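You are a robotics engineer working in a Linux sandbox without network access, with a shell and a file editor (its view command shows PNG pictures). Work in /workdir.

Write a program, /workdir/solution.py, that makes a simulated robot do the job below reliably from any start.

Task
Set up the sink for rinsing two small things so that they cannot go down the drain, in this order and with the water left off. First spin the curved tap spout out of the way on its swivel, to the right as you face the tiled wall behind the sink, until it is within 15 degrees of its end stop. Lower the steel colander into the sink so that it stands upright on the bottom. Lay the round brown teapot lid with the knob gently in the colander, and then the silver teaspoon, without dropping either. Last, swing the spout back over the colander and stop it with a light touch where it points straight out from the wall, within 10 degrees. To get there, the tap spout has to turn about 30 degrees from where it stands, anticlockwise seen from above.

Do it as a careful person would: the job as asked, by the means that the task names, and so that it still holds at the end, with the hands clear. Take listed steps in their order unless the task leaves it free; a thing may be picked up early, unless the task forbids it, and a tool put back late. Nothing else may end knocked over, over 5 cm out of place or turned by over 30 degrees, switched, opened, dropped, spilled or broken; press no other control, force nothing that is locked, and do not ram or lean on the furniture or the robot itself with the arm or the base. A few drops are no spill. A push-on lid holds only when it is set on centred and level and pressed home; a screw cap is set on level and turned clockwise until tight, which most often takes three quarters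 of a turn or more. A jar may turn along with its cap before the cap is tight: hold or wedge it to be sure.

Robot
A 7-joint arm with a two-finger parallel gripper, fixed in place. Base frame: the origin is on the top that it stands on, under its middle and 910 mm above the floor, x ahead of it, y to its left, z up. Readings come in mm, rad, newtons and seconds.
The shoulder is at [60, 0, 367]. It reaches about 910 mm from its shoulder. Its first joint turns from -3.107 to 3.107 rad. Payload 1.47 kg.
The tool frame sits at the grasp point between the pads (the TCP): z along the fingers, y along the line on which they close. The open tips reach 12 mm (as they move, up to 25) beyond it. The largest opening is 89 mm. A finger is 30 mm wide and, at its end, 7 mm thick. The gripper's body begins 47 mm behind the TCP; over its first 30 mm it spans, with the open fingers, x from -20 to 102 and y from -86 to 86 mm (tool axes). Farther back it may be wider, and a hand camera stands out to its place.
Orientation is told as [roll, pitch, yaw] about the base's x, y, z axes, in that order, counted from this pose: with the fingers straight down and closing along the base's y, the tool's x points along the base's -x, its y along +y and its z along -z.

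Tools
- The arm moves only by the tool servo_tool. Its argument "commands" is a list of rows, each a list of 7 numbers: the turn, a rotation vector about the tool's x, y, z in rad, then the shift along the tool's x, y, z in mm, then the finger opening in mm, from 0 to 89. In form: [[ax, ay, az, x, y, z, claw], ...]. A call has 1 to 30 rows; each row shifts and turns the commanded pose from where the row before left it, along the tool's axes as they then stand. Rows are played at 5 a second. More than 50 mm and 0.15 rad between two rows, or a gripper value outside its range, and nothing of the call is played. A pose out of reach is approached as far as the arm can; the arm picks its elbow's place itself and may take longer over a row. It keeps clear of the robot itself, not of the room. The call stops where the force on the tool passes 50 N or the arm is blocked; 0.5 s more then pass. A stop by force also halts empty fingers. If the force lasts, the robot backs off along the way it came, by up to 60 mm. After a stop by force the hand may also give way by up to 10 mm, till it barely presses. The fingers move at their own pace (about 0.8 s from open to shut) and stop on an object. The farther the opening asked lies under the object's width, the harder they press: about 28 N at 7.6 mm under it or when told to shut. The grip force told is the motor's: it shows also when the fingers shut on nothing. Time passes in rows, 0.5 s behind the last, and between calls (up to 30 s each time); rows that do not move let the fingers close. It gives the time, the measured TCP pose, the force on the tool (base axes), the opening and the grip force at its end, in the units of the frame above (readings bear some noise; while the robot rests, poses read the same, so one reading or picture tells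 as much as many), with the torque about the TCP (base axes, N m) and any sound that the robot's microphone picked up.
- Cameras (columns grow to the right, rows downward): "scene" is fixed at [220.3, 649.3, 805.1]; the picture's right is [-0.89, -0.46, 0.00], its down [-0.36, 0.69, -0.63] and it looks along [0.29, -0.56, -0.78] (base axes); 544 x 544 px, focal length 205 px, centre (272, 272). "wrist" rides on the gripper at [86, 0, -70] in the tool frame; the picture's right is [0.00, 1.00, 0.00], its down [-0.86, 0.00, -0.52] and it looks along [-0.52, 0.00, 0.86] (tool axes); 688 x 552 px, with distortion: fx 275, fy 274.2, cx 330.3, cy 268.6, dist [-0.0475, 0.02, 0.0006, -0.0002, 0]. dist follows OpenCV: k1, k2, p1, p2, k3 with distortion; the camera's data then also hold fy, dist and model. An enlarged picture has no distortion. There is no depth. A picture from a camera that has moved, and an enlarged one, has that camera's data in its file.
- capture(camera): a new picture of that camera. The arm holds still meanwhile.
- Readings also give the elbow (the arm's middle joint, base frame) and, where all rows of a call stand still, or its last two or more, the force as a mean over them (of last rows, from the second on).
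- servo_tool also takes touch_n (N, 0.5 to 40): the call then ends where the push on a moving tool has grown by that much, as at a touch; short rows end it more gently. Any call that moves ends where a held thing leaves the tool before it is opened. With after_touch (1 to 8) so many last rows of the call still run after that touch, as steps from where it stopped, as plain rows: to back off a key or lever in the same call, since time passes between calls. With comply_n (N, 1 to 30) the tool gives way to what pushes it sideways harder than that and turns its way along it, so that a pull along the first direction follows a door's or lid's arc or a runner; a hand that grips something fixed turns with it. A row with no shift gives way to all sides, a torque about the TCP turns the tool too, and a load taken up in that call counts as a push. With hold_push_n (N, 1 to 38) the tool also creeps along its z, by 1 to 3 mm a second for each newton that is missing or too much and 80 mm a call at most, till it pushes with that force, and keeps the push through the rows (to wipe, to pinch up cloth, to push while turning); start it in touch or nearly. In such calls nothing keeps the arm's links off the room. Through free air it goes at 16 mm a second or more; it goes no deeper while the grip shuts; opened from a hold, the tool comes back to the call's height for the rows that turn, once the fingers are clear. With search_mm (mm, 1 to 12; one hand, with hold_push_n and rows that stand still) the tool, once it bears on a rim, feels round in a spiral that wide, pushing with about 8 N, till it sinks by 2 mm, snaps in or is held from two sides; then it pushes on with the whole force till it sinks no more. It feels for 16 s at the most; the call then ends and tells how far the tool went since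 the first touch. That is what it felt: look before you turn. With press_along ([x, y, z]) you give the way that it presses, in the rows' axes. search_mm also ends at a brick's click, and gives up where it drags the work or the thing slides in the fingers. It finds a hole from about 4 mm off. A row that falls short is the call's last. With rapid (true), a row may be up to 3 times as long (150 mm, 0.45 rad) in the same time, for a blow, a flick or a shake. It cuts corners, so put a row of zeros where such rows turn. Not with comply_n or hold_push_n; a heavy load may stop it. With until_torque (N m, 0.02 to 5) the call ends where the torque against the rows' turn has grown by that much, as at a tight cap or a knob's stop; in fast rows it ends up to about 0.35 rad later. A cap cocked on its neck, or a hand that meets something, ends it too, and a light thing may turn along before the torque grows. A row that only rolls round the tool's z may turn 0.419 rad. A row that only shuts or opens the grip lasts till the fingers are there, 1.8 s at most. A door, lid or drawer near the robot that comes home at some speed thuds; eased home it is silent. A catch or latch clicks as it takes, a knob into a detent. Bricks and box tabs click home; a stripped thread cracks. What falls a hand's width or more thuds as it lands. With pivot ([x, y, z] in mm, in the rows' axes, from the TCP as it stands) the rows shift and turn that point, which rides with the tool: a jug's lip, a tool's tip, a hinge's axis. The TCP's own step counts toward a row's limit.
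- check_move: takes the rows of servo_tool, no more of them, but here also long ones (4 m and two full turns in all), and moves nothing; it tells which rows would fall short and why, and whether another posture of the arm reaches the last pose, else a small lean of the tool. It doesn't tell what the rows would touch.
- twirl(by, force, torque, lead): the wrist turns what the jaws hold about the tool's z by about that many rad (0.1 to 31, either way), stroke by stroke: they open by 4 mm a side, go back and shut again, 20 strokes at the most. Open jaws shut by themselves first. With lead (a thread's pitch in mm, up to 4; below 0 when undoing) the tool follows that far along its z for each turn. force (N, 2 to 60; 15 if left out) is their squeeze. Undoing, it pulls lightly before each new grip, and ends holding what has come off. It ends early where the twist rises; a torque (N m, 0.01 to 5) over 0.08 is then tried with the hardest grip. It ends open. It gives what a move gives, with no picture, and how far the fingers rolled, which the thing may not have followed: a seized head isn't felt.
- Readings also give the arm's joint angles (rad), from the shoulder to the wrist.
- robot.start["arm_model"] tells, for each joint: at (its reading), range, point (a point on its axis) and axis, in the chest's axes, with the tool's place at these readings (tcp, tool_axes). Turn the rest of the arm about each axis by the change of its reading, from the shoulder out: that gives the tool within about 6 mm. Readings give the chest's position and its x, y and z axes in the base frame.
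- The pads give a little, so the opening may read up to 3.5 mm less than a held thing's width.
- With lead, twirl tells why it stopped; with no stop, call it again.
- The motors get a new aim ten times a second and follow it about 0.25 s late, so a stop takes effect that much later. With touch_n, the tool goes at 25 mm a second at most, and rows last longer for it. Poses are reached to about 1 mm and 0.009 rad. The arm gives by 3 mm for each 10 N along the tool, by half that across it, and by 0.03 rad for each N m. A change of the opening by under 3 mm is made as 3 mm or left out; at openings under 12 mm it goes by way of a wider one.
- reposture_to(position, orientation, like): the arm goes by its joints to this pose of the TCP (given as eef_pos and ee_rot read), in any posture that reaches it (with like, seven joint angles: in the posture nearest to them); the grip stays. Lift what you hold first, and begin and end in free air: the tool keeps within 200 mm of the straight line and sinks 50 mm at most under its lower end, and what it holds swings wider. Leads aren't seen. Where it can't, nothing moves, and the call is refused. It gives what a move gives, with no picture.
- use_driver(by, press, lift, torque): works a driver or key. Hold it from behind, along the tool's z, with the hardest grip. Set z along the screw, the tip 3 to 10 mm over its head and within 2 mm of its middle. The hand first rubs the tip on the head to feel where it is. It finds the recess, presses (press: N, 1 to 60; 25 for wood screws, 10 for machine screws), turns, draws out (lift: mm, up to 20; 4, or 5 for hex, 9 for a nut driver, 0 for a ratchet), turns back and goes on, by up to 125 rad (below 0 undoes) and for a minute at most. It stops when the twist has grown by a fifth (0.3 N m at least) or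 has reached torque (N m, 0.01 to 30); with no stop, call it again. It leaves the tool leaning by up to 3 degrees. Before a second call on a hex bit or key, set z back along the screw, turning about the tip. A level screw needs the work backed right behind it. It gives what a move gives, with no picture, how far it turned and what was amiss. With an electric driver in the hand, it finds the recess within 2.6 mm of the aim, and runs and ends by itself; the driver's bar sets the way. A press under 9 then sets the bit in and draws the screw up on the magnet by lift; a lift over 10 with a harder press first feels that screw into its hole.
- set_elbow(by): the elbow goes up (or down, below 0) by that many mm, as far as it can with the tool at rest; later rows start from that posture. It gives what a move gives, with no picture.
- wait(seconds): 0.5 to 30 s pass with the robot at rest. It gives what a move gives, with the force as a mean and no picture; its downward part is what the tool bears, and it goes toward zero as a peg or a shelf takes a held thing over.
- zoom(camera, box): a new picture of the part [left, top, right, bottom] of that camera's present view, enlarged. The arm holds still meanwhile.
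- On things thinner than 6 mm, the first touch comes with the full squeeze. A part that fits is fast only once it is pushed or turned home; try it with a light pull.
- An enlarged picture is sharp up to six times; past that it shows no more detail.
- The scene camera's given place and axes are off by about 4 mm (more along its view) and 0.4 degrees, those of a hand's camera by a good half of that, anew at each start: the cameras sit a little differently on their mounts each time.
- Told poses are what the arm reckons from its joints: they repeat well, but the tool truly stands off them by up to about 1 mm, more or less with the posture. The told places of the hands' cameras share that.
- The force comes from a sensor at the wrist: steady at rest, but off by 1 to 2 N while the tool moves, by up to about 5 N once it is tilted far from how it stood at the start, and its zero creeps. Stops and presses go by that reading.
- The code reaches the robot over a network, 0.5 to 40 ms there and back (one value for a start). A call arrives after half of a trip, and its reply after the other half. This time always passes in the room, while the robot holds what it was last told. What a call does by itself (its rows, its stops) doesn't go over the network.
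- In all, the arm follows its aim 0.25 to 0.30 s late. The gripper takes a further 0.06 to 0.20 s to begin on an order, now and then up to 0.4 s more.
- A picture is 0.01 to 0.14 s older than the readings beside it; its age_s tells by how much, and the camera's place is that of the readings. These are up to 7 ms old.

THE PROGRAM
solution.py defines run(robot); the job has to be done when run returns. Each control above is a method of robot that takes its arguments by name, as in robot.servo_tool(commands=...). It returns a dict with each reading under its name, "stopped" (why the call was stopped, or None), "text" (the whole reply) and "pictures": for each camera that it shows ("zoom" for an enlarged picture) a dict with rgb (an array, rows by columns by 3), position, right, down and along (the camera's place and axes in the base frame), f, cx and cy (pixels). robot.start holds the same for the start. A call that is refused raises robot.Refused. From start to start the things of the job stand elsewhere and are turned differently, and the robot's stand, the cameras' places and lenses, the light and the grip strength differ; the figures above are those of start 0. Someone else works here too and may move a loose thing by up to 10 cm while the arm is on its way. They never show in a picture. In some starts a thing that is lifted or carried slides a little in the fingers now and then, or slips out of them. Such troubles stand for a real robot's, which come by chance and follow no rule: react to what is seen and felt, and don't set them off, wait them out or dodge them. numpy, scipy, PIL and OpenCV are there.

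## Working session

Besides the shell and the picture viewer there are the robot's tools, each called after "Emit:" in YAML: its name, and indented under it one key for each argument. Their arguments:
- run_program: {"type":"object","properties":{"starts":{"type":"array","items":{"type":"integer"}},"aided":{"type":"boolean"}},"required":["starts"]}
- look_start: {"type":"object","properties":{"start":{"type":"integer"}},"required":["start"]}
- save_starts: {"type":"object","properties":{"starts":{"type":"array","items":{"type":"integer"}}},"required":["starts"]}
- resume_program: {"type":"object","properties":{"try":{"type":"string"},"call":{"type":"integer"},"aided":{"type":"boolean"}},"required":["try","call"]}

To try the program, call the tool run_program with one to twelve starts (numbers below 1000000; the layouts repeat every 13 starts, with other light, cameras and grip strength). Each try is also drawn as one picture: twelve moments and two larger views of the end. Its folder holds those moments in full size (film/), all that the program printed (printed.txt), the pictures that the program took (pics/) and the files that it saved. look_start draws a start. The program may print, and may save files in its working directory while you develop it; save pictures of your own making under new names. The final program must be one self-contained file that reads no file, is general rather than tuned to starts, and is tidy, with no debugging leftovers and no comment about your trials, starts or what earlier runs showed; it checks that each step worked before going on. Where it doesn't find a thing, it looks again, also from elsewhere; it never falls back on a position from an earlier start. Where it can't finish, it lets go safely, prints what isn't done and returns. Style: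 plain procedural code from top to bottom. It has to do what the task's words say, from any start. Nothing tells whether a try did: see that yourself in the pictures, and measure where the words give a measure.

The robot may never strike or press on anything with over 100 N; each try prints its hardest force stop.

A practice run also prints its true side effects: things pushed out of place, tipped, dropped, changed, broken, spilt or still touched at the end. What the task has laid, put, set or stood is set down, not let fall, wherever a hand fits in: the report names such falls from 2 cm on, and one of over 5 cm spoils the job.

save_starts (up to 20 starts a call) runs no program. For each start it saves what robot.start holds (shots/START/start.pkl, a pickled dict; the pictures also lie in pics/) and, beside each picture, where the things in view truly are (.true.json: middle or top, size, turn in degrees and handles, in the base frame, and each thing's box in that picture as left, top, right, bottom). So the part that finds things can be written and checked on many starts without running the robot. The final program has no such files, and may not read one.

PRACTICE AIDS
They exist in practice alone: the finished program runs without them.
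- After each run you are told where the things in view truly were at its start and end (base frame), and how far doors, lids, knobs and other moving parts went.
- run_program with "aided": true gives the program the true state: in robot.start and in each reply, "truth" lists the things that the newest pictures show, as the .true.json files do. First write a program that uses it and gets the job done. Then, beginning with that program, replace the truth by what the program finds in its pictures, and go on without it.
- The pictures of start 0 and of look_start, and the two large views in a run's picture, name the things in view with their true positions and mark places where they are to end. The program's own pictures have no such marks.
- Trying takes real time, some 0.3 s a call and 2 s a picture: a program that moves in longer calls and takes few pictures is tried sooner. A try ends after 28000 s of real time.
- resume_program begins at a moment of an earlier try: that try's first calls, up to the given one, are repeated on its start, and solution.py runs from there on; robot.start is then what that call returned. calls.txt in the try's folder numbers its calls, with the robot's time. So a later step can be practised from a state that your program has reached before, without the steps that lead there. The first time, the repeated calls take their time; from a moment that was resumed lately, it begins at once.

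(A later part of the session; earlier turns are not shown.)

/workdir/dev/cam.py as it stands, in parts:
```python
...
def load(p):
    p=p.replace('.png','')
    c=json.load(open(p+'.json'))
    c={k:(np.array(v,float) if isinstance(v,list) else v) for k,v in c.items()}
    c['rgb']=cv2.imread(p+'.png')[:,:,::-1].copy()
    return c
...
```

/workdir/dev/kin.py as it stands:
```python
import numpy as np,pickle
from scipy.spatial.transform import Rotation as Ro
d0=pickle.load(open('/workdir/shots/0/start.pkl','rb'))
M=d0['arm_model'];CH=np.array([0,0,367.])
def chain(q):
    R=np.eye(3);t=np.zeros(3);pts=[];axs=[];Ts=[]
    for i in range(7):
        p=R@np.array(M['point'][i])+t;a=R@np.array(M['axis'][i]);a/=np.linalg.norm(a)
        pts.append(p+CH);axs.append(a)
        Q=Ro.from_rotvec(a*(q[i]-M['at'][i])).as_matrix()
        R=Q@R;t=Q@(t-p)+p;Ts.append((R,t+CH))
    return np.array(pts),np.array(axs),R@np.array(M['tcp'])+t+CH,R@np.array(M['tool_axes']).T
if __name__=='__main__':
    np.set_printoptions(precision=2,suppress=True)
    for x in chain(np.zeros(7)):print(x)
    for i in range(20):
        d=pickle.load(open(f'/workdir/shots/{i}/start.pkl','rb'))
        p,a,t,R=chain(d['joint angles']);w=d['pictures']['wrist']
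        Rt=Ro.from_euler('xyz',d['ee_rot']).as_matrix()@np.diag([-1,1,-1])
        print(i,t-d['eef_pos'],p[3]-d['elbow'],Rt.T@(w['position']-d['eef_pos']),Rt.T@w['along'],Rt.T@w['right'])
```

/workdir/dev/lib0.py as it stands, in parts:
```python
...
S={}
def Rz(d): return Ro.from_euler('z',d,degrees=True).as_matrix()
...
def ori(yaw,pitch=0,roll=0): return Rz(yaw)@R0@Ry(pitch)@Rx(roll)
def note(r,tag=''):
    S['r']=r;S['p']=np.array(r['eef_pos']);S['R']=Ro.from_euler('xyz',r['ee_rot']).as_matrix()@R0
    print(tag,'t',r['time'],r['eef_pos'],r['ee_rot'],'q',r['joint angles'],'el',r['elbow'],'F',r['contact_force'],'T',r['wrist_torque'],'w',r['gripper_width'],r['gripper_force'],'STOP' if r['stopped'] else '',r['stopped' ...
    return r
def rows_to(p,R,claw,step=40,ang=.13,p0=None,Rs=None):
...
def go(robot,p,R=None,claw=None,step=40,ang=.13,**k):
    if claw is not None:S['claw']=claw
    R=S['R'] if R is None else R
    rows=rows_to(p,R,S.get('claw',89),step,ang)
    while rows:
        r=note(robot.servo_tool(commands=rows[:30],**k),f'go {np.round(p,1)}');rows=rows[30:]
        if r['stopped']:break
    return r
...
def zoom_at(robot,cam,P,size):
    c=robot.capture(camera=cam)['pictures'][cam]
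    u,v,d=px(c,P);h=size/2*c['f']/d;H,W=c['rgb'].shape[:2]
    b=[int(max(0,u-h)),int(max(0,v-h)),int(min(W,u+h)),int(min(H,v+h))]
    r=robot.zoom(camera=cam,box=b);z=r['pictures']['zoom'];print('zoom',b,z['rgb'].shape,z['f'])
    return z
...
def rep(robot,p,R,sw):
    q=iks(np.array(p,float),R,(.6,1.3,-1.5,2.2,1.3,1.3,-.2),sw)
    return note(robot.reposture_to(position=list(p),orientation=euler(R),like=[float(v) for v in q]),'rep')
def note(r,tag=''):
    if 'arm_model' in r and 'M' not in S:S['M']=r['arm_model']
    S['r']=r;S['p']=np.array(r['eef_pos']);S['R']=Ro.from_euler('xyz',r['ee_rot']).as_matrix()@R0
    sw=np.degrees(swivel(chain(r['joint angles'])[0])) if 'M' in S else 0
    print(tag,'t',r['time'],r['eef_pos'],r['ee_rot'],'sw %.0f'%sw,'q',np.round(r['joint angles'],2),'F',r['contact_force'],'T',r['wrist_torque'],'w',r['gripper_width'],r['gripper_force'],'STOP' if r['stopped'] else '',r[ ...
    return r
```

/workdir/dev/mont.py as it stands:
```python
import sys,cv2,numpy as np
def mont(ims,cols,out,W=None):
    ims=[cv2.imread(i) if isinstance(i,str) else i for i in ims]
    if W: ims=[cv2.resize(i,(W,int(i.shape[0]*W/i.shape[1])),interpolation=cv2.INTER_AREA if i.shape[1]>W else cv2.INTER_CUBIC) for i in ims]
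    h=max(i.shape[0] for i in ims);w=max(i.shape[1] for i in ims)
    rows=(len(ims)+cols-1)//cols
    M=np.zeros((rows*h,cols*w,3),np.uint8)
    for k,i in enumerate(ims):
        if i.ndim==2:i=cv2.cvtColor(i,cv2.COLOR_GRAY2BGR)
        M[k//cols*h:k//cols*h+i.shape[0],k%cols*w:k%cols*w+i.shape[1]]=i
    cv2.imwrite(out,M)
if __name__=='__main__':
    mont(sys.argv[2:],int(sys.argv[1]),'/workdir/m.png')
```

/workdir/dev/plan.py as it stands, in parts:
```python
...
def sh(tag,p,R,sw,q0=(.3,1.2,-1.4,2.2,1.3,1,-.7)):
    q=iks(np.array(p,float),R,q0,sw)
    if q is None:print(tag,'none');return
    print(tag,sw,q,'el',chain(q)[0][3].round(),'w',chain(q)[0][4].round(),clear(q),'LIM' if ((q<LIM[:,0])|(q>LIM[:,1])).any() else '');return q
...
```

Emit:
run_program:
  starts: [3]

```text
start 3: the program ran to its end; ended at 54 s after 20 calls; force stops 0; side effects: none; picture: runs/006_start3/film.png
truly, at the start (base frame, mm): tap spout middle [464.0, -558.0, 161.0], turned to 25.0 degrees (shut 8.0, open 60.0); colander middle [20.0, -360.0, 63.0], turned -180.0 degrees; sink top [473.0, -405.0, -138.0], turned -180.0 degrees; teapot lid middle [228.0, -378.0, 20.0], turned -1.0 degrees; teaspoon middle [249.0, -231.0, 7.0], turned -109.0 degrees; soap pump middle [192.0, -571.0, 146.0], slid to -0.0 (shut 0.0, open 14.0); dish brush middle [-10.0, -185.0, 20.0], turned -174.0 degrees; dish soap middle [95.0, -575.0, 113.0], turned -172.0 degrees; spray cap middle [331.0, -594.0, 100.0], turned 180.0 degrees; soap dispenser middle [192.0, -588.0, 62.0], turned -180.0 degrees
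truly, at the end (base frame, mm): tap spout middle [464.0, -558.0, 161.0], turned to 25.0 degrees (shut 8.0, open 60.0); colander middle [20.0, -360.0, 63.0], turned -180.0 degrees; sink top [473.0, -405.0, -138.0], turned -180.0 degrees; teapot lid middle [228.0, -378.0, 20.0], turned -1.0 degrees; teaspoon middle [249.0, -231.0, 7.0], turned -109.0 degrees
truly, parts that move: tap spout turns from 8 (shut) to 60 (open) degrees: 25 at the start, 25 to 25 on the way, 25 at the end; soap pump slides from 0 (shut) to 14 (open) mm: -0 at the start, -0 to -0 on the way, -0 at the end
1.25 -1.56  1.86  1.27  1.47  0.29] F [0.3, 0.4, 0.4] T [-0.04, 0.03, -0.01] w 88.7 0.2  
go [ 380 -100  200] t 14.6 [379.3, -100.0, 200.0] [-0.005, 0.0, 1.925] sw 74 q [ 1.4   1.27 -1.81  2.58  1.22  1.44  0.02] F [0.2, 0.3, 0.2] T [-0.04, 0.02, -0.01] w 88.7 0.2  
wait t 20.1 [379.5, -99.8, 199.9] [-0.002, -0.002, 1.924] sw 74 q [ 1.4   1.27 -1.8   2.58  1.22  1.44  0.02] F [0.2, 0.1, 0.1] T [0.0, 0.03, 0.0] w 88.7 0.1  
still t 25.6 [379.5, -99.8, 199.9] [-0.002, -0.002, 1.924] sw 74 q [ 1.4   1.27 -1.8   2.58  1.22  1.44  0.02] F [0.1, 0.0, 0.2] T [0.0, 0.0, 0.0] w 88.7 0.1  
go [ 480 -100  200] t 31.3 [479.6, -99.8, 199.1] [-0.002, -0.002, 1.925] sw 73 q [ 1.17  1.23 -1.66  2.25  1.25  1.43  0.14] F [0.0, -0.1, -0.1] T [0.02, -0.01, 0.0] w 88.7 0.1  
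elbow t 32.5 [479.5, -99.6, 199.8] [-0.002, 0.0, 1.925] sw 95 q [ 1.11  1.58 -1.79  2.24  1.44  1.75  0.08] F [0.0, -0.1, -0.2] T [0.01, 0.0, 0.0] w 88.7 0.0  
go [ 580 -100  200] t 33.6 [580.1, -100.9, 199.8] [0.002, -0.004, 1.924] sw 95 q [ 0.89  1.55 -1.76  1.85  1.5   1.75  0.25] F [-0.1, -0.4, -0.1] T [0.06, -0.01, 0.01] w 88.7 0.1  
go [ 380 -100  200] t 35.5 [379.5, -98.6, 199.2] [-0.003, 0.0, 1.923] sw 97 q [ 1.3   1.64 -1.84  2.56  1.38  1.78 -0.06] F [0.1, 0.0, -0.1] T [0.0, 0.02, 0.0] w 88.7 0.1  
go [ 580 -100  200] t 37.2 [580.5, -100.2, 198.8] [0.002, -0.003, 1.923] sw 95 q [ 0.89  1.55 -1.75  1.85  1.5   1.74  0.25] F [0.2, 0.0, -0.3] T [-0.01, 0.04, 0.0] w 88.7 0.1  
go [ 380 -100  200] t 38.9 [379.1, -98.5, 199.5] [-0.006, 0.0, 1.924] sw 97 q [ 1.3   1.64 -1.85  2.57  1.38  1.78 -0.06] F [0.1, -0.1, 0.0] T [0.03, 0.01, 0.0] w 88.7 0.0  
go [ 480 -100  200] t 44.6 [479.6, -101.1, 199.4] [-0.002, -0.002, 1.923] sw 95 q [ 1.11  1.58 -1.79  2.23  1.44  1.76  0.08] F [0.1, -0.3, 0.1] T [0.03, 0.01, 0.0] w 88.7 0.0  
rep t 45.7 [479.9, -100.3, 200.3] [-0.002, 0.0, 1.922] sw 76 q [ 1.17  1.27 -1.68  2.25  1.27  1.47  0.14] F [0.2, -0.1, 0.0] T [0.01, 0.03, 0.0] w 88.7 0.2  
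go [ 480 -100  100] t 50.3 [479.8, -99.9, 99.5] [0.0, 0.002, 1.922] sw 75 q [ 1.12  1.35 -1.43  2.27  1.48  1.32  0.1 ] F [0.1, -0.2, -0.2] T [0.03, 0.02, 0.01] w 88.7 0.0  
go [ 480 -100  200] t 52.0 [480.6, -100.3, 199.6] [0.004, -0.002, 2.616] sw 73 q [ 1.17  1.23 -1.66  2.25  1.24  1.43 -0.54] F [0.1, -0.3, -0.1] T [0.05, 0.01, 0.0] w 88.7 0.1  
go [ 480 -100  200] t 54.1 [479.6, -99.9, 201.4] [-0.01, 0.699, 1.913] sw 98 q [ 1.64  1.72 -1.54  2.49  1.42  1.02  0.44] F [-0.1, 0.2, 0.0] T [-0.02, -0.02, -0.01] w 88.7 0.1
```

```bash
cd /workdir; cat $(ls -d runs/* | tail -1)/printed.txt | sed 's/ F \[.*//' | grep -v -e chest -e gripper_ -e torque -e contact
```

```text
 t 0.0 [198.0, -252.0, 312.6] [0.0, 0.0, 0.0] sw 4 q [-1.18 -0.64  0.09  2.64  0.06  1.14  2.02]
go [480 -60 330] t 2.5 [479.8, -60.1, 329.8] [0.0, 0.002, 0.0] sw 10 q [-0.96 -0.21  0.77  2.19  0.16  1.11  2.87]
rep t 6.8 [480.0, -59.7, 330.0] [-0.002, 0.0, 1.925] sw 77 q [ 1.27  1.17 -1.96  2.1   1.03  1.68  0.27]
go [ 480 -100  200] t 8.3 [479.2, -99.8, 199.7] [-0.002, -0.002, 1.924] sw 75 q [ 1.17  1.25 -1.67  2.25  1.26  1.45  0.14]
go [ 580 -100  200] t 9.4 [580.5, -101.1, 199.9] [0.002, -0.002, 1.923] sw 75 q [ 0.92  1.26 -1.56  1.86  1.27  1.48  0.29]
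go [ 380 -100  200] t 11.1 [379.1, -99.1, 200.0] [-0.005, 0.0, 1.925] sw 74 q [ 1.4   1.27 -1.81  2.59  1.22  1.44  0.02]
go [ 580 -100  200] t 12.9 [581.2, -100.6, 198.3] [0.002, -0.003, 1.923] sw 74 q [ 0.92  1.25 -1.56  1.86  1.27  1.47  0.29]
go [ 380 -100  200] t 14.6 [379.3, -100.0, 200.0] [-0.005, 0.0, 1.925] sw 74 q [ 1.4   1.27 -1.81  2.58  1.22  1.44  0.02]
wait t 20.1 [379.5, -99.8, 199.9] [-0.002, -0.002, 1.924] sw 74 q [ 1.4   1.27 -1.8   2.58  1.22  1.44  0.02]
still t 25.6 [379.5, -99.8, 199.9] [-0.002, -0.002, 1.924] sw 74 q [ 1.4   1.27 -1.8   2.58  1.22  1.44  0.02]
go [ 480 -100  200] t 31.3 [479.6, -99.8, 199.1] [-0.002, -0.002, 1.925] sw 73 q [ 1.17  1.23 -1.66  2.25  1.25  1.43  0.14]
elbow t 32.5 [479.5, -99.6, 199.8] [-0.002, 0.0, 1.925] sw 95 q [ 1.11  1.58 -1.79  2.24  1.44  1.75  0.08]
go [ 580 -100  200] t 33.6 [580.1, -100.9, 199.8] [0.002, -0.004, 1.924] sw 95 q [ 0.89  1.55 -1.76  1.85  1.5   1.75  0.25]
go [ 380 -100  200] t 35.5 [379.5, -98.6, 199.2] [-0.003, 0.0, 1.923] sw 97 q [ 1.3   1.64 -1.84  2.56  1.38  1.78 -0.06]
go [ 580 -100  200] t 37.2 [580.5, -100.2, 198.8] [0.002, -0.003, 1.923] sw 95 q [ 0.89  1.55 -1.75  1.85  1.5   1.74  0.25]
go [ 380 -100  200] t 38.9 [379.1, -98.5, 199.5] [-0.006, 0.0, 1.924] sw 97 q [ 1.3   1.64 -1.85  2.57  1.38  1.78 -0.06]
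go [ 480 -100  200] t 44.6 [479.6, -101.1, 199.4] [-0.002, -0.002, 1.923] sw 95 q [ 1.11  1.58 -1.79  2.23  1.44  1.76  0.08]
rep t 45.7 [479.9, -100.3, 200.3] [-0.002, 0.0, 1.922] sw 76 q [ 1.17  1.27 -1.68  2.25  1.27  1.47  0.14]
go [ 480 -100  100] t 50.3 [479.8, -99.9, 99.5] [0.0, 0.002, 1.922] sw 75 q [ 1.12  1.35 -1.43  2.27  1.48  1.32  0.1 ]
go [ 480 -100  200] t 52.0 [480.6, -100.3, 199.6] [0.004, -0.002, 2.616] sw 73 q [ 1.17  1.23 -1.66  2.25  1.24  1.43 -0.54]
go [ 480 -100  200] t 54.1 [479.6, -99.9, 201.4] [-0.01, 0.699, 1.913] sw 98 q [ 1.64  1.72 -1.54  2.49  1.42  1.02  0.44]
```

```bash
cd /workdir/dev; python3 -c "
from plan import *
for a in (0,25,45,65):
  for sw in (70,90):sh('tap%d'%a,[482-105*np.sin(a/57.3),-596+105*np.cos(a/57.3),175],ori(90+a,60),sw)
" | tail -8; cd ..; cat >> dev/lib0.py <<'E'
def path(robot,poses,claw=None,step=40,ang=.13,**k):
    if claw is not None:S['claw']=claw
    rows=[];p0,Rs=S['p'],S['R']
    for p,R in poses:
        rows+=rows_to(p,R,S['claw'],step,ang,p0,Rs);p0,Rs=np.array(p,float),R
    while rows:
        r=note(robot.servo_tool(commands=rows[:30],**k),f'path {np.round(p,1)}');rows=rows[30:]
        if r['stopped']:break
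    return r
def grip(robot,w,n=1):
    S['claw']=w;return note(robot.servo_tool(commands=[[0,0,0,0,0,0,w]]*n),'grip')
def tr(robot,cam='wrist'):
    r=robot.capture(camera=cam)
    t=r.get('truth',[]);t=t.get('things',t) if isinstance(t,dict) else t
    if isinstance(t,dict):t=sum([v if isinstance(v,list) else [v] for v in t.values()],[])
    for o in t:
        if o['name'] in('tap spout','colander','teapot lid','teaspoon'):print('   TRUE',o['name'],o['centre'],o.get('now'),o.get('yaw'),o.get('tilt'),o.get('foot_top_z'),o.get('handles'))
E
cat dev/lib0.py > solution.py; cat >> solution.py <<'E'
def sp(a,back=0):
    R=ori(90+a,60);p=np.array([482,-596,0])+Rz(a)@[0,104.5,175]
    return p-back*R[:,2],R
def run(robot):
    note(robot.start)
    go(robot,[480,-60,330],ori(0))
    rep(robot,[480,-60,330],ori(110),75)
    go(robot,[450,-250,230],ori(115,30))
    go(robot,*sp(25,70),claw=32)
    tr(robot)
    go(robot,*sp(25,0),touch_n=4)
    tr(robot)
    for a in range(30,80,5):
        r=path(robot,[sp(a-2.5),sp(a)],touch_n=8)
        print(r['text'].split('joint angles')[1][60:])
        tr(robot)
        if r['stopped']:break
    path(robot,[sp(x) for x in np.arange(a-8,29,-3)])
    tr(robot)
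    path(robot,[sp(x) for x in np.arange(28,-1,-2)])
    tr(robot)
    path(robot,[sp(x) for x in np.arange(0,61,3)])
    tr(robot)
    go(robot,*sp(58,70))
    tr(robot)
    go(robot,[450,-250,230],ori(115,30))
E
```

```text
tap0 70 [ 0.37  1.43 -1.15  1.92  1.09  0.1   0.52] el [351.  61. 387.] w [ 445. -244.  241.] (108, 227, 151) 
tap0 90 [ 0.46  1.72 -1.34  1.87  1.49  0.37  0.34] el [341.  82. 311.] w [ 457. -241.  236.] (108, 227, 151) 
tap25 70 [ 0.35  1.36 -1.24  2.01  2.68  0.45 -1.38] el [349.  53. 411.] w [ 412. -269.  286.] (89, 227, 151) 
tap25 90 [ 0.45  1.68 -1.35  2.06  2.59  0.61 -0.99] el [343.  80. 324.] w [ 396. -261.  262.] (101, 227, 151) 
tap45 70 [ 0.2   1.31 -1.29  2.17  2.68  1.02 -1.71] el [351.   7. 427.] w [ 314. -321.  307.] (60, 227, 151) 
tap45 90 [ 0.28  1.64 -1.39  2.2   2.78  1.15 -1.44] el [354.  31. 337.] w [ 306. -314.  290.] (78, 227, 151) 
tap65 70 [-0.12  1.31 -1.31  2.05  2.5   1.49 -1.92] el [339. -84. 428.] w [ 235. -402.  321.] (39, 199, 151) 
tap65 90 [-0.05  1.63 -1.45  2.08  2.72  1.65 -1.71] el [349. -67. 343.] w [ 230. -395.  307.] (61, 199, 151) 
```

Emit:
run_program:
  starts: [3]
  aided: true

```text
start 3: the program ran to its end; ended at 36 s after 34 calls; force stops 0; side effects: none; picture: runs/007_start3/film.png
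truly, at the start (base frame, mm): tap spout middle [464.0, -558.0, 161.0], turned to 25.0 degrees (shut 8.0, open 60.0); colander middle [20.0, -360.0, 63.0], turned -180.0 degrees; sink top [473.0, -405.0, -138.0], turned -180.0 degrees; teapot lid middle [228.0, -378.0, 20.0], turned -1.0 degrees; teaspoon middle [249.0, -231.0, 7.0], turned -109.0 degrees; soap pump middle [192.0, -571.0, 146.0], slid to -0.0 (shut 0.0, open 14.0); dish brush middle [-10.0, -185.0, 20.0], turned -174.0 degrees; dish soap middle [95.0, -575.0, 113.0], turned -172.0 degrees; spray cap middle [331.0, -594.0, 100.0], turned 180.0 degrees; soap dispenser middle [192.0, -588.0, 62.0], turned -180.0 degrees
truly, at the end (base frame, mm): tap spout middle [447.0, -573.0, 161.0], turned to 57.3 degrees (shut 8.0, open 60.0); colander middle [20.0, -360.0, 63.0], turned -180.0 degrees; sink top [473.0, -405.0, -138.0], turned -180.0 degrees; teapot lid middle [228.0, -378.0, 20.0], turned -1.0 degrees; teaspoon middle [249.0, -231.0, 7.0], turned -109.0 degrees; spray cap middle [331.0, -594.0, 100.0], turned 180.0 degrees; cold tap handle middle [424.0, -597.0, 56.0], turned to -0.0 degrees (shut 0.0, open 75.0); cutlery cup middle [705.0, -515.0, 89.0], turned -180.0 degrees; hot tap handle middle [540.0, -596.0, 56.0], turned to 0.0 degrees (shut 0.0, open 75.0); small pump spray middle [331.0, -594.0, 52.0], turned 180.0 degrees; red moose mug middle [313.0, -591.0, 35.0], turned -180.0 degrees; dish rack middle [802.0, -383.0, 49.0], turned -180.0 degrees; soap pump middle [192.0, -571.0, 146.0], slid to -0.0 (shut 0.0, open 14.0)
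truly, parts that move: tap spout turns from 8 (shut) to 60 (open) degrees: 25 at the start, 2.3 to 60 on the way, 57.3 at the end; soap pump slides from 0 (shut) to 14 (open) mm: -0 at the start, -0 to -0 on the way, -0 at the end; cold tap handle turns from 0 (shut) to 75 (open) degrees: -0 at the start, -0 to -0 on the way, -0 at the end; hot tap handle turns from 0 (shut) to 75 (open) degrees: 0 at the start, 0 to 0 on the way, 0 at the end
spoon [249.0, -231.0, 7.0] None -109.0 0 [0.0, 14.0] [[255.0, -213.0, 7.0]]
path [ 426.6 -507.4  175. ] t 24.8 [425.6, -508.3, 174.9] [0.004, 1.049, 2.13] sw 79 q [ 0.37  1.49 -1.31  2.11  2.7   0.71 -1.36] F [-0.8, 0.1, 0.2] T [-0.02, 0.04, -0.06] w 32.3 0.1  
   TRUE tap spout [458.0, -562.0, 161.0] 35.0 None None None [[450.0, -550.0, 203.0]]
   TRUE colander [20.0, -360.0, 63.0] None -180.0 0 [0.0, 125.0] [[-127.0, -360.0, 121.0], [167.0, -360.0, 121.0]]
   TRUE teapot lid [228.0, -378.0, 20.0] None -1.0 0 [0.0, 40.0] [[228.0, -378.0, 36.0]]
   TRUE teaspoon [249.0, -231.0, 7.0] None -109.0 0 [0.0, 14.0] [[255.0, -213.0, 7.0]]
path [ 482.  -491.5  175. ] t 28.4 [481.8, -492.1, 174.6] [0.007, 1.051, 1.58] sw 38 q [-0.02  1.16 -0.72  1.45  2.26 -0.48 -1.05] F [-0.2, 0.1, 0.5] T [0.04, 0.0, 0.01] w 32.0 0.1  
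   TRUE tap spout [480.0, -554.0, 161.0] 2.3 None None None [[480.0, -540.0, 203.0]]
   TRUE colander [20.0, -360.0, 63.0] None -180.0 0 [0.0, 125.0] [[-127.0, -360.0, 121.0], [167.0, -360.0, 121.0]]
   TRUE teapot lid [228.0, -378.0, 20.0] None -1.0 0 [0.0, 40.0] [[228.0, -378.0, 36.0]]
   TRUE teaspoon [249.0, -231.0, 7.0] None -109.0 0 [0.0, 14.0] [[255.0, -213.0, 7.0]]
path [ 391.5 -543.8  175. ] t 33.1 [391.3, -543.3, 174.8] [0.003, 1.047, 2.616] sw 88 q [ 0.04  1.6  -1.42  2.14  2.73  1.52 -1.67] F [0.2, 0.0, 0.1] T [0.01, 0.03, -0.04] w 32.0 0.1  
   TRUE tap spout [447.0, -573.0, 161.0] 57.3 None None None [[435.0, -566.0, 203.0]]
   TRUE colander [20.0, -360.0, 63.0] None -180.0 0 [0.0, 125.0] [[-127.0, -360.0, 121.0], [167.0, -360.0, 121.0]]
   TRUE teapot lid [228.0, -378.0, 20.0] None -1.0 0 [0.0, 40.0] [[228.0, -378.0, 36.0]]
   TRUE teaspoon [249.0, -231.0, 7.0] None -109.0 0 [0.0, 14.0] [[255.0, -213.0, 7.0]]
go [ 342.  -508.5  210. ] t 34.1 [341.7, -508.7, 210.3] [-0.007, 1.046, 2.578] sw 88 q [ 0.11  1.56 -1.5   2.36  2.66  1.64 -1.68] F [0.1, -0.1, 0.4] T [0.03, 0.04, -0.02] w 32.0 0.1  
   TRUE tap spout [447.0, -573.0, 161.0] 57.3 None None None [[435.0, -566.0, 203.0]]
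   TRUE colander [20.0, -360.0, 63.0] None -180.0 0 [0.0, 125.0] [[-127.0, -360.0, 121.0], [167.0, -360.0, 121.0]]
   TRUE teapot lid [228.0, -378.0, 20.0] None -1.0 0 [0.0, 40.0] [[228.0, -378.0, 36.0]]
   TRUE teaspoon [249.0, -231.0, 7.0] None -109.0 0 [0.0, 14.0] [[255.0, -213.0, 7.0]]
go [ 450 -250  230] t 36.2 [448.8, -250.3, 229.6] [0.002, 0.526, 2.007] sw 89 q [ 1.13  1.52 -1.68  2.46  1.57  1.09 -0.23] F [0.1, 0.1, -0.1] T [-0.02, 0.0, -0.02] w 32.0 0.0
```

```bash
cd /workdir; cat $(ls -d runs/* | tail -1)/printed.txt | grep -v -e chest -e 'TRUE [ct][oe]' -e 'joints allow' -e '^$' | sed 's/ q \[[^]]*\]//'
```

```text
 t 0.0 [198.0, -252.0, 312.6] [0.0, 0.0, 0.0] sw 4 F [0.0, 0.0, 0.0] T [0.0, 0.0, 0.0] w 88.7 0.1  
go [480 -60 330] t 2.5 [479.8, -60.1, 329.8] [0.0, 0.002, 0.0] sw 10 F [0.0, 0.0, 0.2] T [0.01, 0.0, 0.01] w 88.7 0.2  
rep t 6.7 [480.0, -59.8, 330.0] [0.0, 0.003, 1.92] sw 72 F [0.1, -0.2, -0.3] T [0.02, 0.01, 0.01] w 88.7 0.1  
go [ 450 -250  230] t 8.4 [449.5, -249.9, 229.5] [0.004, 0.515, 2.004] sw 76 F [0.0, 0.2, 0.1] T [-0.03, -0.01, -0.02] w 88.7 0.1  
go [ 412.2 -446.3  210. ] t 10.2 [413.5, -446.2, 210.2] [-0.011, 1.051, 2.002] sw 93 F [0.1, 0.4, 0.0] T [-0.02, 0.01, -0.05] w 32.3 0.2  
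   TRUE tap spout [464.0, -558.0, 161.0] 25.0 None None None [[458.0, -545.0, 203.0]]
go [ 437.8 -501.3  175. ] t 13.5 [438.0, -502.1, 175.0] [0.007, 1.045, 2.014] sw 94 F [-0.1, 0.2, 0.4] T [0.02, 0.03, -0.03] w 32.3 0.0  
   TRUE tap spout [464.0, -558.0, 161.0] 25.0 None None None [[458.0, -545.0, 203.0]]
path [ 429.8 -505.5  175. ] t 14.4 [430.0, -505.2, 175.2] [-0.007, 1.049, 2.089] sw 95 F [0.8, 1.2, 0.0] T [0.02, 0.01, -0.02] w 32.3 0.5  
 [341.2, 76.8, 306.0]
   TRUE tap spout [463.0, -559.0, 161.0] 26.9 None None None [[457.0, -546.0, 203.0]]
path [ 422.1 -510.4  175. ] t 15.4 [421.4, -510.1, 175.0] [-0.002, 1.049, 2.178] sw 93 F [0.5, 0.9, 0.3] T [0.02, 0.02, -0.05] w 32.3 0.4  
7.0, 65.0, 319.0]
   TRUE tap spout [459.0, -561.0, 161.0] 32.4 None None None [[452.0, -549.0, 203.0]]
path [ 414.8 -515.9  175. ] t 16.3 [415.2, -515.8, 175.4] [0.005, 1.046, 2.273] sw 92 F [0.5, 0.4, -0.2] T [-0.02, 0.01, -0.06] w 32.3 0.5  
 [350.1, 51.1, 326.0]
   TRUE tap spout [457.0, -562.0, 161.0] 36.9 None None None [[448.0, -551.0, 203.0]]
path [ 408.1 -522.1  175. ] t 17.2 [408.5, -522.0, 174.8] [0.005, 1.047, 2.362] sw 91 F [0.6, 0.6, 0.2] T [0.02, 0.07, -0.08] w 32.3 0.2  
 [353.9, 31.1, 332.0]
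   TRUE tap spout [454.0, -565.0, 161.0] 42.1 None None None [[444.0, -554.0, 203.0]]
path [ 401.9 -528.8  175. ] t 18.2 [401.1, -528.9, 174.5] [0.0, 1.049, 2.438] sw 90 F [0.1, 0.2, 0.0] T [-0.02, 0.0, -0.05] w 32.3 0.1  
[356.1, 9.1, 339.9]
   TRUE tap spout [451.0, -568.0, 161.0] 48.0 None None None [[440.0, -559.0, 203.0]]
path [ 396.4 -536.1  175. ] t 19.1 [397.2, -536.5, 174.8] [-0.002, 1.047, 2.531] sw 88 F [0.5, 1.1, 0.4] T [0.01, 0.01, -0.06] w 32.3 0.5  
[357.0, -17.1, 348.1]
   TRUE tap spout [449.0, -570.0, 161.0] 52.2 None None None [[438.0, -562.0, 203.0]]
path [ 391.5 -543.8  175. ] t 20.1 [391.2, -544.0, 175.3] [-0.002, 1.046, 2.62] sw 89 F [-0.1, 0.1, 0.2] T [0.01, 0.01, -0.03] w 32.3 0.1  
 [354.1, -42.0, 346.8]
   TRUE tap spout [447.0, -573.0, 161.0] 57.4 None None None [[435.0, -566.0, 203.0]]
path [ 387.3 -551.8  175. ] t 21.0 [389.9, -549.0, 174.7] [-0.011, 1.046, 2.701] sw 86 F [2.0, 6.7, 1.3] T [0.1, -0.02, -0.07] w 33.7 3.2  
: [350.0, -68.0, 361.1]
   TRUE tap spout [446.0, -575.0, 161.0] 60.0 None None None [[434.0, -568.0, 203.0]]
path [ 383.8 -560.3  175. ] t 22.1 [390.6, -548.8, 174.8] [-0.03, 1.049, 2.707] sw 85 F [0.9, 4.2, 0.8] T [0.04, -0.01, -0.07] w 32.3 2.4 STOP stopped in row 2: the force on the tool changed by as much as was asked; the commanded pose now lies on the row's line, as far along as the tool got
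 [348.0, -73.2, 363.0]
stopped in row 2: the force on the tool changed by as much as was asked; the commanded pose now lies on the row's line, as far along as the tool got
   TRUE tap spout [446.0, -575.0, 161.0] 60.0 None None None [[434.0, -568.0, 203.0]]
path [ 426.6 -507.4  175. ] t 24.8 [425.6, -508.3, 174.9] [0.004, 1.049, 2.13] sw 79 F [-0.8, 0.1, 0.2] T [-0.02, 0.04, -0.06] w 32.3 0.1  
   TRUE tap spout [458.0, -562.0, 161.0] 35.0 None None None [[450.0, -550.0, 203.0]]
path [ 482.  -491.5  175. ] t 28.4 [481.8, -492.1, 174.6] [0.007, 1.051, 1.58] sw 38 F [-0.2, 0.1, 0.5] T [0.04, 0.0, 0.01] w 32.0 0.1  
   TRUE tap spout [480.0, -554.0, 161.0] 2.3 None None None [[480.0, -540.0, 203.0]]
path [ 391.5 -543.8  175. ] t 33.1 [391.3, -543.3, 174.8] [0.003, 1.047, 2.616] sw 88 F [0.2, 0.0, 0.1] T [0.01, 0.03, -0.04] w 32.0 0.1  
   TRUE tap spout [447.0, -573.0, 161.0] 57.3 None None None [[435.0, -566.0, 203.0]]
go [ 342.  -508.5  210. ] t 34.1 [341.7, -508.7, 210.3] [-0.007, 1.046, 2.578] sw 88 F [0.1, -0.1, 0.4] T [0.03, 0.04, -0.02] w 32.0 0.1  
   TRUE tap spout [447.0, -573.0, 161.0] 57.3 None None None [[435.0, -566.0, 203.0]]
go [ 450 -250  230] t 36.2 [448.8, -250.3, 229.6] [0.002, 0.526, 2.007] sw 89 F [0.1, 0.1, -0.1] T [-0.02, 0.0, -0.02] w 32.0 0.0  
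```

```bash
cd /workdir; cat dev/lib0.py > solution.py; echo "S['M']=$(python3 -c "
import pickle;print(pickle.load(open('shots/0/start.pkl','rb'))['arm_model'])")" >> dev/lib0.py; cat dev/lib0.py > solution.py;  cat >> solution.py <<'E'
def col(robot):
    r=robot.capture(camera='wrist')
    t=r['truth']
    o=[o for o in t if o['name']=='colander'][0];print('   TRUE',o['centre'],o['yaw'],o['tilt'],o['foot_top_z'],o['handles']);return np.array(o['centre'],float)
def run(robot):
    note(robot.start);S['claw']=40
    for o in robot.capture(camera='scene')['truth']:print(o)
    c=np.array([20,-360,0.]);u=Rz(38)@[1,0,0]
    go(robot,[250,-250,230],ori(128,0,-10))
    for tilt,rr,z in ((12,110.5,115),(22,112,118),(17,111,120)):
        R=ori(128,0,-tilt);p=np.r_[c[:2],z]+rr*u
        go(robot,p-60*R[:,2],R,claw=40)
        go(robot,p,touch_n=5)
        grip(robot,0);c=col(robot)
        note(robot.wait(seconds=.5))
        p=S['p'].copy()
        go(robot,p+[0,0,40],step=10);col(robot)
        note(robot.wait(seconds=2));col(robot)
        zoom_at(robot,'scene',S['p']-[40,40,30],400)
        go(robot,p-[0,0,5],touch_n=4);col(robot)
        grip(robot,30);c=col(robot)
        go(robot,S['p']-60*R[:,2])
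E
```

```text
(no output)
```

Emit:
resume_program:
  try: "007_start3"
  call: 34
  aided: true

```text
start 3: the program ran to its end; ended at 85 s after 50 calls; force stops 0; side effects: none; picture: runs/008_start3/film.png
truly, at the start (base frame, mm): tap spout middle [464.0, -558.0, 161.0], turned to 25.0 degrees (shut 8.0, open 60.0); colander middle [20.0, -360.0, 63.0], turned -180.0 degrees; sink top [473.0, -405.0, -138.0], turned -180.0 degrees; teapot lid middle [228.0, -378.0, 20.0], turned -1.0 degrees; teaspoon middle [249.0, -231.0, 7.0], turned -109.0 degrees; soap pump middle [192.0, -571.0, 146.0], slid to -0.0 (shut 0.0, open 14.0); dish brush middle [-10.0, -185.0, 20.0], turned -174.0 degrees; dish soap middle [95.0, -575.0, 113.0], turned -172.0 degrees; spray cap middle [331.0, -594.0, 100.0], turned 180.0 degrees; soap dispenser middle [192.0, -588.0, 62.0], turned -180.0 degrees
truly, at the end (base frame, mm): tap spout middle [447.0, -573.0, 161.0], turned to 57.3 degrees (shut 8.0, open 60.0); colander middle [30.0, -355.0, 63.0], turned -177.0 degrees; sink top [473.0, -405.0, -138.0], turned -180.0 degrees; teapot lid middle [228.0, -378.0, 20.0], turned -1.0 degrees; teaspoon middle [249.0, -231.0, 7.0], turned -109.0 degrees; dish brush middle [-10.0, -185.0, 20.0], turned -174.0 degrees; tumbler middle [-50.0, -530.0, 46.0], turned -180.0 degrees; cereal bowl middle [-210.0, -265.0, 34.0], turned -180.0 degrees; spray cap middle [331.0, -594.0, 100.0], turned 180.0 degrees; small pump spray middle [331.0, -594.0, 52.0], turned 180.0 degrees; red moose mug middle [313.0, -591.0, 35.0], turned -180.0 degrees; top drawer middle [-132.0, -210.0, -137.0], slid to 0.0 (shut 0.0, open 595.0); kettle lid middle [-237.0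, -507.0, 215.0], turned to -0.0 degrees (shut 0.0, open 82.0)
truly, parts that move: tap spout turns from 8 (shut) to 60 (open) degrees: 25 at the start, 2.3 to 60 on the way, 57.3 at the end; soap pump slides from 0 (shut) to 14 (open) mm: -0 at the start, -0 to -0 on the way, -0 at the end; cold tap handle turns from 0 (shut) to 75 (open) degrees: -0 at the start, -0 to -0 on the way, -0 at the end; hot tap handle turns from 0 (shut) to 75 (open) degrees: 0 at the start, 0 to 0 on the way, 0 at the end; top drawer slides from 0 (shut) to 595 (open) mm: 0 at the start, 0 to 0 on the way, 0 at the end; kettle lid turns from 0 (shut) to 82 (open) degrees: -0 at the start, -0 to -0 on the way, -0 at the end; kettle switch turns from 0 (shut) to 14 (open) degrees: 0 at the start, 0 to 0 on the way, 0 at the end
.0, 121.0], [173.0, -352.0, 121.0]]
go [ 133.4 -271.1  169.6] t 70.0 [132.6, -270.0, 169.8] [0.383, 0.005, 2.239] sw 77 q [ 0.95  1.34 -1.63  2.88  1.23  1.04 -0.95] F [-0.1, 0.2, 0.0] T [-0.02, -0.01, 0.01] w 29.9 0.0  
go [ 127.3 -277.9  177.4] t 71.2 [128.2, -278.6, 177.2] [0.295, -0.007, 2.233] sw 74 q [ 0.83  1.3  -1.71  2.84  1.2   1.09 -1.05] F [0.1, 0.1, -0.2] T [0.0, 0.01, 0.01] w 40.1 0.0  
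go [ 113.5 -288.7  120. ] t 74.2 [112.8, -288.1, 119.8] [0.295, -0.007, 2.233] sw 71 q [ 0.66  1.23 -1.44  2.82  1.46  0.94 -1.17] F [0.0, -0.2, -0.1] T [0.03, 0.0, 0.01] w 40.1 0.0  
grip t 75.3 [112.5, -288.0, 119.7] [0.298, -0.005, 2.227] sw 71 q [ 0.67  1.24 -1.44  2.82  1.46  0.94 -1.16] F [-0.6, 0.6, 0.0] T [-0.12, 0.08, -0.14] w 8.8 27.3  
   TRUE [25.0, -358.0, 63.0] -178.0 0 [0.0, 126.0] [[-122.0, -365.0, 121.0], [172.0, -353.0, 121.0]]
 t 76.3 [112.6, -288.1, 119.7] [0.3, -0.005, 2.227] sw 71 q [ 0.67  1.24 -1.44  2.82  1.46  0.94 -1.16] F [-0.7, 0.5, 0.1] T [-0.1, 0.11, -0.17] w 8.8 28.2  
go [ 112.6 -288.1  159.7] t 77.7 [113.0, -288.2, 160.0] [0.284, -0.007, 2.233] sw 72 q [ 0.72  1.25 -1.64  2.84  1.28  1.03 -1.14] F [-0.2, 0.0, -3.7] T [0.24, -0.3, 0.0] w 8.5 27.9  
   TRUE [29.0, -356.0, 96.0] -177.0 4 [20.0, 172.0] [[-120.0, -367.0, 146.0], [173.0, -352.0, 162.0]]
 t 80.2 [113.1, -288.8, 159.8] [0.299, -0.005, 2.232] sw 72 q [ 0.73  1.26 -1.62  2.84  1.29  1.02 -1.13] F [-0.1, -0.1, -3.5] T [0.25, -0.32, 0.0] w 8.5 28.3  
   TRUE [29.0, -358.0, 97.0] -177.0 3 [23.0, 171.0] [[-120.0, -367.0, 149.0], [173.0, -353.0, 162.0]]
zoom [289, 297, 383, 392] (544, 544, 3) 1410.6
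go [ 112.6 -288.1  114.7] t 82.5 [113.0, -288.0, 126.5] [0.309, -0.005, 2.232] sw 71 q [ 0.69  1.24 -1.46  2.83  1.43  0.94 -1.15] F [-0.4, 0.1, -2.9] T [0.13, -0.18, 0.0] w 8.5 27.8 STOP stopped in row 2: the force on the tool changed by as much as was asked; the commanded pose now lies on the row's line, as far along as the tool got
   TRUE [28.0, -357.0, 65.0] -177.0 3 [-6.0, 136.0] [[-121.0, -367.0, 119.0], [173.0, -352.0, 129.0]]
grip t 83.6 [112.8, -288.2, 126.7] [0.295, -0.005, 2.232] sw 71 q [ 0.68  1.23 -1.47  2.83  1.42  0.94 -1.16] F [-0.1, -0.3, 0.0] T [0.04, -0.01, -0.01] w 29.9 0.0  
   TRUE [30.0, -355.0, 63.0] -177.0 0 [0.0, 125.0] [[-117.0, -363.0, 121.0], [177.0, -348.0, 121.0]]
go [ 126.6 -277.4  184.1] t 84.6 [126.9, -276.8, 183.8] [0.297, -0.003, 2.232] sw 73 q [ 0.85  1.29 -1.74  2.85  1.17  1.09 -1.04] F [0.3, -0.4, -0.2] T [0.05, 0.04, -0.03] w 29.9 0.1
```

```bash
cd /workdir; cat $(ls -d runs/* | tail -1)/printed.txt | grep -v -e chest -e 'joints allow' -e '^$' -e zoom | sed 's/ q \[[^]]*\]//; s/the force on the tool.*//' | cut -c1-200 | head -48; python3 dev/mont.py 3 runs/008_start3/pics/*zoom.png
```

```text
 t 36.2 [448.7, -250.3, 229.6] [0.002, 0.525, 2.007] sw 89 F [0.1, 0.1, -0.1] T [-0.02, 0.0, -0.02] w 32.0 0.1  
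{'name': 'tap spout', 'centre': [447.0, -573.0, 161.0], 'handles': [[435.0, -566.0, 203.0]], 'moves': 'turns', 'axis': [0.0, 0.0, 1.0], 'pivot': [482.0, -596.0, 55.0], 'now': 57.3, 'shut_open': [8.0, 
{'name': 'colander', 'centre': [20.0, -360.0, 63.0], 'size': [300.0, 236.0, 125.0], 'yaw': -180.0, 'tilt': 0, 'foot_top_z': [0.0, 125.0], 'handles': [[-127.0, -360.0, 121.0], [167.0, -360.0, 121.0]]}
{'name': 'sink', 'top': [473.0, -405.0, -138.0], 'size': [240.0, 220.0], 'yaw': -180.0}
{'name': 'teapot lid', 'centre': [228.0, -378.0, 20.0], 'size': [86.0, 86.0, 40.0], 'yaw': -1.0, 'tilt': 0, 'foot_top_z': [0.0, 40.0], 'handles': [[228.0, -378.0, 36.0]]}
{'name': 'teaspoon', 'centre': [249.0, -231.0, 7.0], 'size': [140.0, 29.0, 14.0], 'yaw': -109.0, 'tilt': 0, 'foot_top_z': [0.0, 14.0], 'handles': [[255.0, -213.0, 7.0]]}
{'name': 'spray cap', 'centre': [331.0, -594.0, 100.0], 'size': [29.0, 29.0, 26.0], 'yaw': 180.0, 'tilt': 0, 'foot_top_z': [87.0, 113.0]}
{'name': 'cold tap handle', 'centre': [424.0, -597.0, 56.0], 'handles': [[387.0, -599.0, 85.0]], 'moves': 'turns', 'axis': [0.0, 0.0, -1.0], 'pivot': [431.0, -596.0, 30.0], 'now': -0.0, 'shut_open': [
{'name': 'cutlery cup', 'centre': [705.0, -515.0, 89.0], 'size': [87.0, 88.0, 121.0], 'yaw': -180.0, 'tilt': 0, 'foot_top_z': [28.0, 149.0]}
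{'name': 'hot tap handle', 'centre': [540.0, -596.0, 56.0], 'handles': [[577.0, -596.0, 85.0]], 'moves': 'turns', 'axis': [0.0, 0.0, 1.0], 'pivot': [533.0, -596.0, 30.0], 'now': 0.0, 'shut_open': [0.0
{'name': 'small pump spray', 'centre': [331.0, -594.0, 52.0], 'size': [36.0, 36.0, 85.0], 'yaw': 180.0, 'tilt': 0, 'foot_top_z': [10.0, 95.0]}
{'name': 'red moose mug', 'centre': [313.0, -591.0, 35.0], 'size': [113.0, 83.0, 63.0], 'yaw': -180.0, 'tilt': 0, 'foot_top_z': [4.0, 67.0]}
{'name': 'dish rack', 'centre': [802.0, -383.0, 49.0], 'size': [274.0, 347.0, 89.0], 'yaw': -180.0, 'tilt': 0, 'foot_top_z': [5.0, 94.0], 'handles': [[670.0, -382.0, 60.0], [934.0, -382.0, 60.0]]}
{'name': 'soap pump', 'centre': [192.0, -571.0, 146.0], 'handles': [[192.0, -588.0, 152.0]], 'moves': 'slides', 'axis': [0.0, 0.0, -1.0], 'now': -0.0, 'shut_open': [0.0, 14.0]}
go [ 250 -250  230] t 37.8 [250.5, -249.7, 229.4] [0.168, 0.007, 2.236] sw 78 F [0.1, -0.3, -0.1] T [0.05, 0.02, -0.02] w 40.5 0.1  
go [ 116.9 -284.3  173.7] t 39.9 [117.3, -285.4, 175.1] [0.213, -0.004, 2.238] sw 71 F [0.0, 0.1, 0.1] T [-0.01, -0.01, 0.01] w 40.1 0.0  
go [ 107.1 -292.   115. ] t 43.6 [105.8, -291.9, 115.1] [0.213, -0.004, 2.238] sw 69 F [0.0, -0.2, 0.2] T [0.03, -0.01, -0.01] w 40.1 0.0  
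grip t 44.9 [105.8, -291.9, 114.7] [0.225, -0.003, 2.234] sw 70 F [-0.6, -0.1, 0.4] T [-0.26, 0.31, -0.11] w 9.5 27.7  
   TRUE [18.0, -361.0, 63.0] -180.0 0 [-1.0, 126.0] [[-129.0, -362.0, 121.0], [165.0, -361.0, 122.0]]
 t 45.9 [105.9, -292.0, 114.7] [0.225, -0.003, 2.234] sw 70 F [-0.8, -0.3, 0.5] T [-0.24, 0.35, -0.14] w 9.5 27.7  
go [ 105.9 -292.   154.7] t 47.3 [105.8, -291.7, 154.3] [0.201, -0.003, 2.238] sw 69 F [0.5, -0.3, -3.6] T [0.26, -0.24, -0.02] w 8.8 28.2  
   TRUE [26.0, -356.0, 89.0] -180.0 8 [1.0, 176.0] [[-127.0, -362.0, 132.0], [166.0, -360.0, 161.0]]
 t 49.8 [106.0, -292.0, 154.3] [0.21, -0.008, 2.237] sw 69 F [0.1, 0.1, -3.6] T [0.22, -0.27, 0.0] w 8.8 27.9  
   TRUE [25.0, -356.0, 89.0] -180.0 7 [3.0, 175.0] [[-127.0, -363.0, 134.0], [166.0, -360.0, 161.0]]
go [ 105.9 -292.   109.7] t 51.5 [106.1, -291.9, 133.6] [0.215, -0.009, 2.234] sw 69 F [0.0, 0.1, -3.0] T [0.15, -0.21, 0.01] w 8.8 28.1 STOP stopped in row 2: 
   TRUE [25.0, -356.0, 69.0] -180.0 7 [-15.0, 154.0] [[-127.0, -362.0, 115.0], [166.0, -360.0, 140.0]]
grip t 52.7 [105.8, -292.5, 133.8] [0.215, -0.009, 2.234] sw 69 F [1.0, 0.5, -0.4] T [0.02, 0.04, 0.0] w 30.3 0.5  
   TRUE [27.0, -354.0, 66.0] -180.0 3 [-7.0, 138.0] [[-122.0, -357.0, 119.0], [172.0, -355.0, 130.0]]
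go [ 115.6 -284.8  192.5] t 53.6 [115.0, -284.4, 192.9] [0.216, -0.007, 2.234] sw 72 F [0.0, 0.2, -0.3] T [0.0, 0.0, 0.01] w 30.3 0.0  
go [ 133.  -271.2  173.6] t 54.6 [133.1, -271.6, 174.0] [0.384, 0.002, 2.239] sw 79 F [0.0, -0.2, -0.1] T [0.03, 0.01, 0.0] w 40.5 0.1  
go [ 115.3 -285.   118. ] t 57.5 [115.8, -284.6, 117.2] [0.38, 0.002, 2.239] sw 77 F [0.2, -0.3, 0.0] T [0.04, 0.03, -0.02] w 40.5 0.2  
grip t 59.4 [115.4, -284.1, 117.4] [0.37, 0.002, 2.239] sw 77 F [0.2, -0.2, -0.2] T [0.28, -0.28, -0.02] w 8.5 27.7  
   TRUE [28.0, -355.0, 65.0] -178.0 1 [-1.0, 132.0] [[-118.0, -361.0, 127.0], [176.0, -349.0, 121.0]]
 t 60.4 [115.8, -284.3, 117.4] [0.368, 0.002, 2.239] sw 77 F [0.0, -0.1, -0.2] T [0.27, -0.3, 0.01] w 8.5 27.9  
go [ 115.8 -284.3  157.4] t 61.9 [116.4, -284.0, 158.3] [0.379, 0.002, 2.239] sw 77 F [0.4, 0.4, -3.3] T [0.2, -0.24, -0.04] w 8.5 27.2  
   TRUE [29.0, -355.0, 108.0] -178.0 2 [39.0, 176.0] [[-117.0, -361.0, 170.0], [177.0, -348.0, 161.0]]
 t 64.5 [116.3, -283.9, 158.3] [0.382, 0.001, 2.239] sw 77 F [0.1, -0.2, -3.8] T [0.28, -0.29, -0.02] w 8.5 27.7  
   TRUE [28.0, -355.0, 108.0] -178.0 2 [39.0, 176.0] [[-117.0, -361.0, 171.0], [177.0, -348.0, 161.0]]
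go [ 115.8 -284.3  112.4] t 67.1 [115.7, -285.0, 114.9] [0.382, 0.003, 2.239] sw 76 F [0.3, -0.1, -2.9] T [0.22, -0.22, -0.01] w 8.5 27.8 STOP stopped in row 2: 
   TRUE [28.0, -356.0, 65.0] -178.0 2 [-4.0, 134.0] [[-117.0, -362.0, 128.0], [177.0, -349.0, 118.0]]
grip t 69.1 [115.7, -284.9, 114.0] [0.382, 0.003, 2.239] sw 76 F [0.0, -0.1, 0.0] T [0.02, 0.01, 0.0] w 29.9 0.0  
   TRUE [26.0, -357.0, 63.0] -178.0 0 [0.0, 125.0] [[-121.0, -361.0, 121.0], [173.0, -352.0, 121.0]]
go [ 133.4 -271.1  169.6] t 70.0 [132.6, -270.0, 169.8] [0.383, 0.005, 2.239] sw 77 F [-0.1, 0.2, 0.0] T [-0.02, -0.01, 0.01] w 29.9 0.0  
go [ 127.3 -277.9  177.4] t 71.2 [128.2, -278.6, 177.2] [0.295, -0.007, 2.233] sw 74 F [0.1, 0.1, -0.2] T [0.0, 0.01, 0.01] w 40.1 0.0  
go [ 113.5 -288.7  120. ] t 74.2 [112.8, -288.1, 119.8] [0.295, -0.007, 2.233] sw 71 F [0.0, -0.2, -0.1] T [0.03, 0.0, 0.01] w 40.1 0.0  
grip t 75.3 [112.5, -288.0, 119.7] [0.298, -0.005, 2.227] sw 71 F [-0.6, 0.6, 0.0] T [-0.12, 0.08, -0.14] w 8.8 27.3  
   TRUE [25.0, -358.0, 63.0] -178.0 0 [0.0, 126.0] [[-122.0, -365.0, 121.0], [172.0, -353.0, 121.0]]
 t 76.3 [112.6, -288.1, 119.7] [0.3, -0.005, 2.227] sw 71 F [-0.7, 0.5, 0.1] T [-0.1, 0.11, -0.17] w 8.8 28.2  
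```

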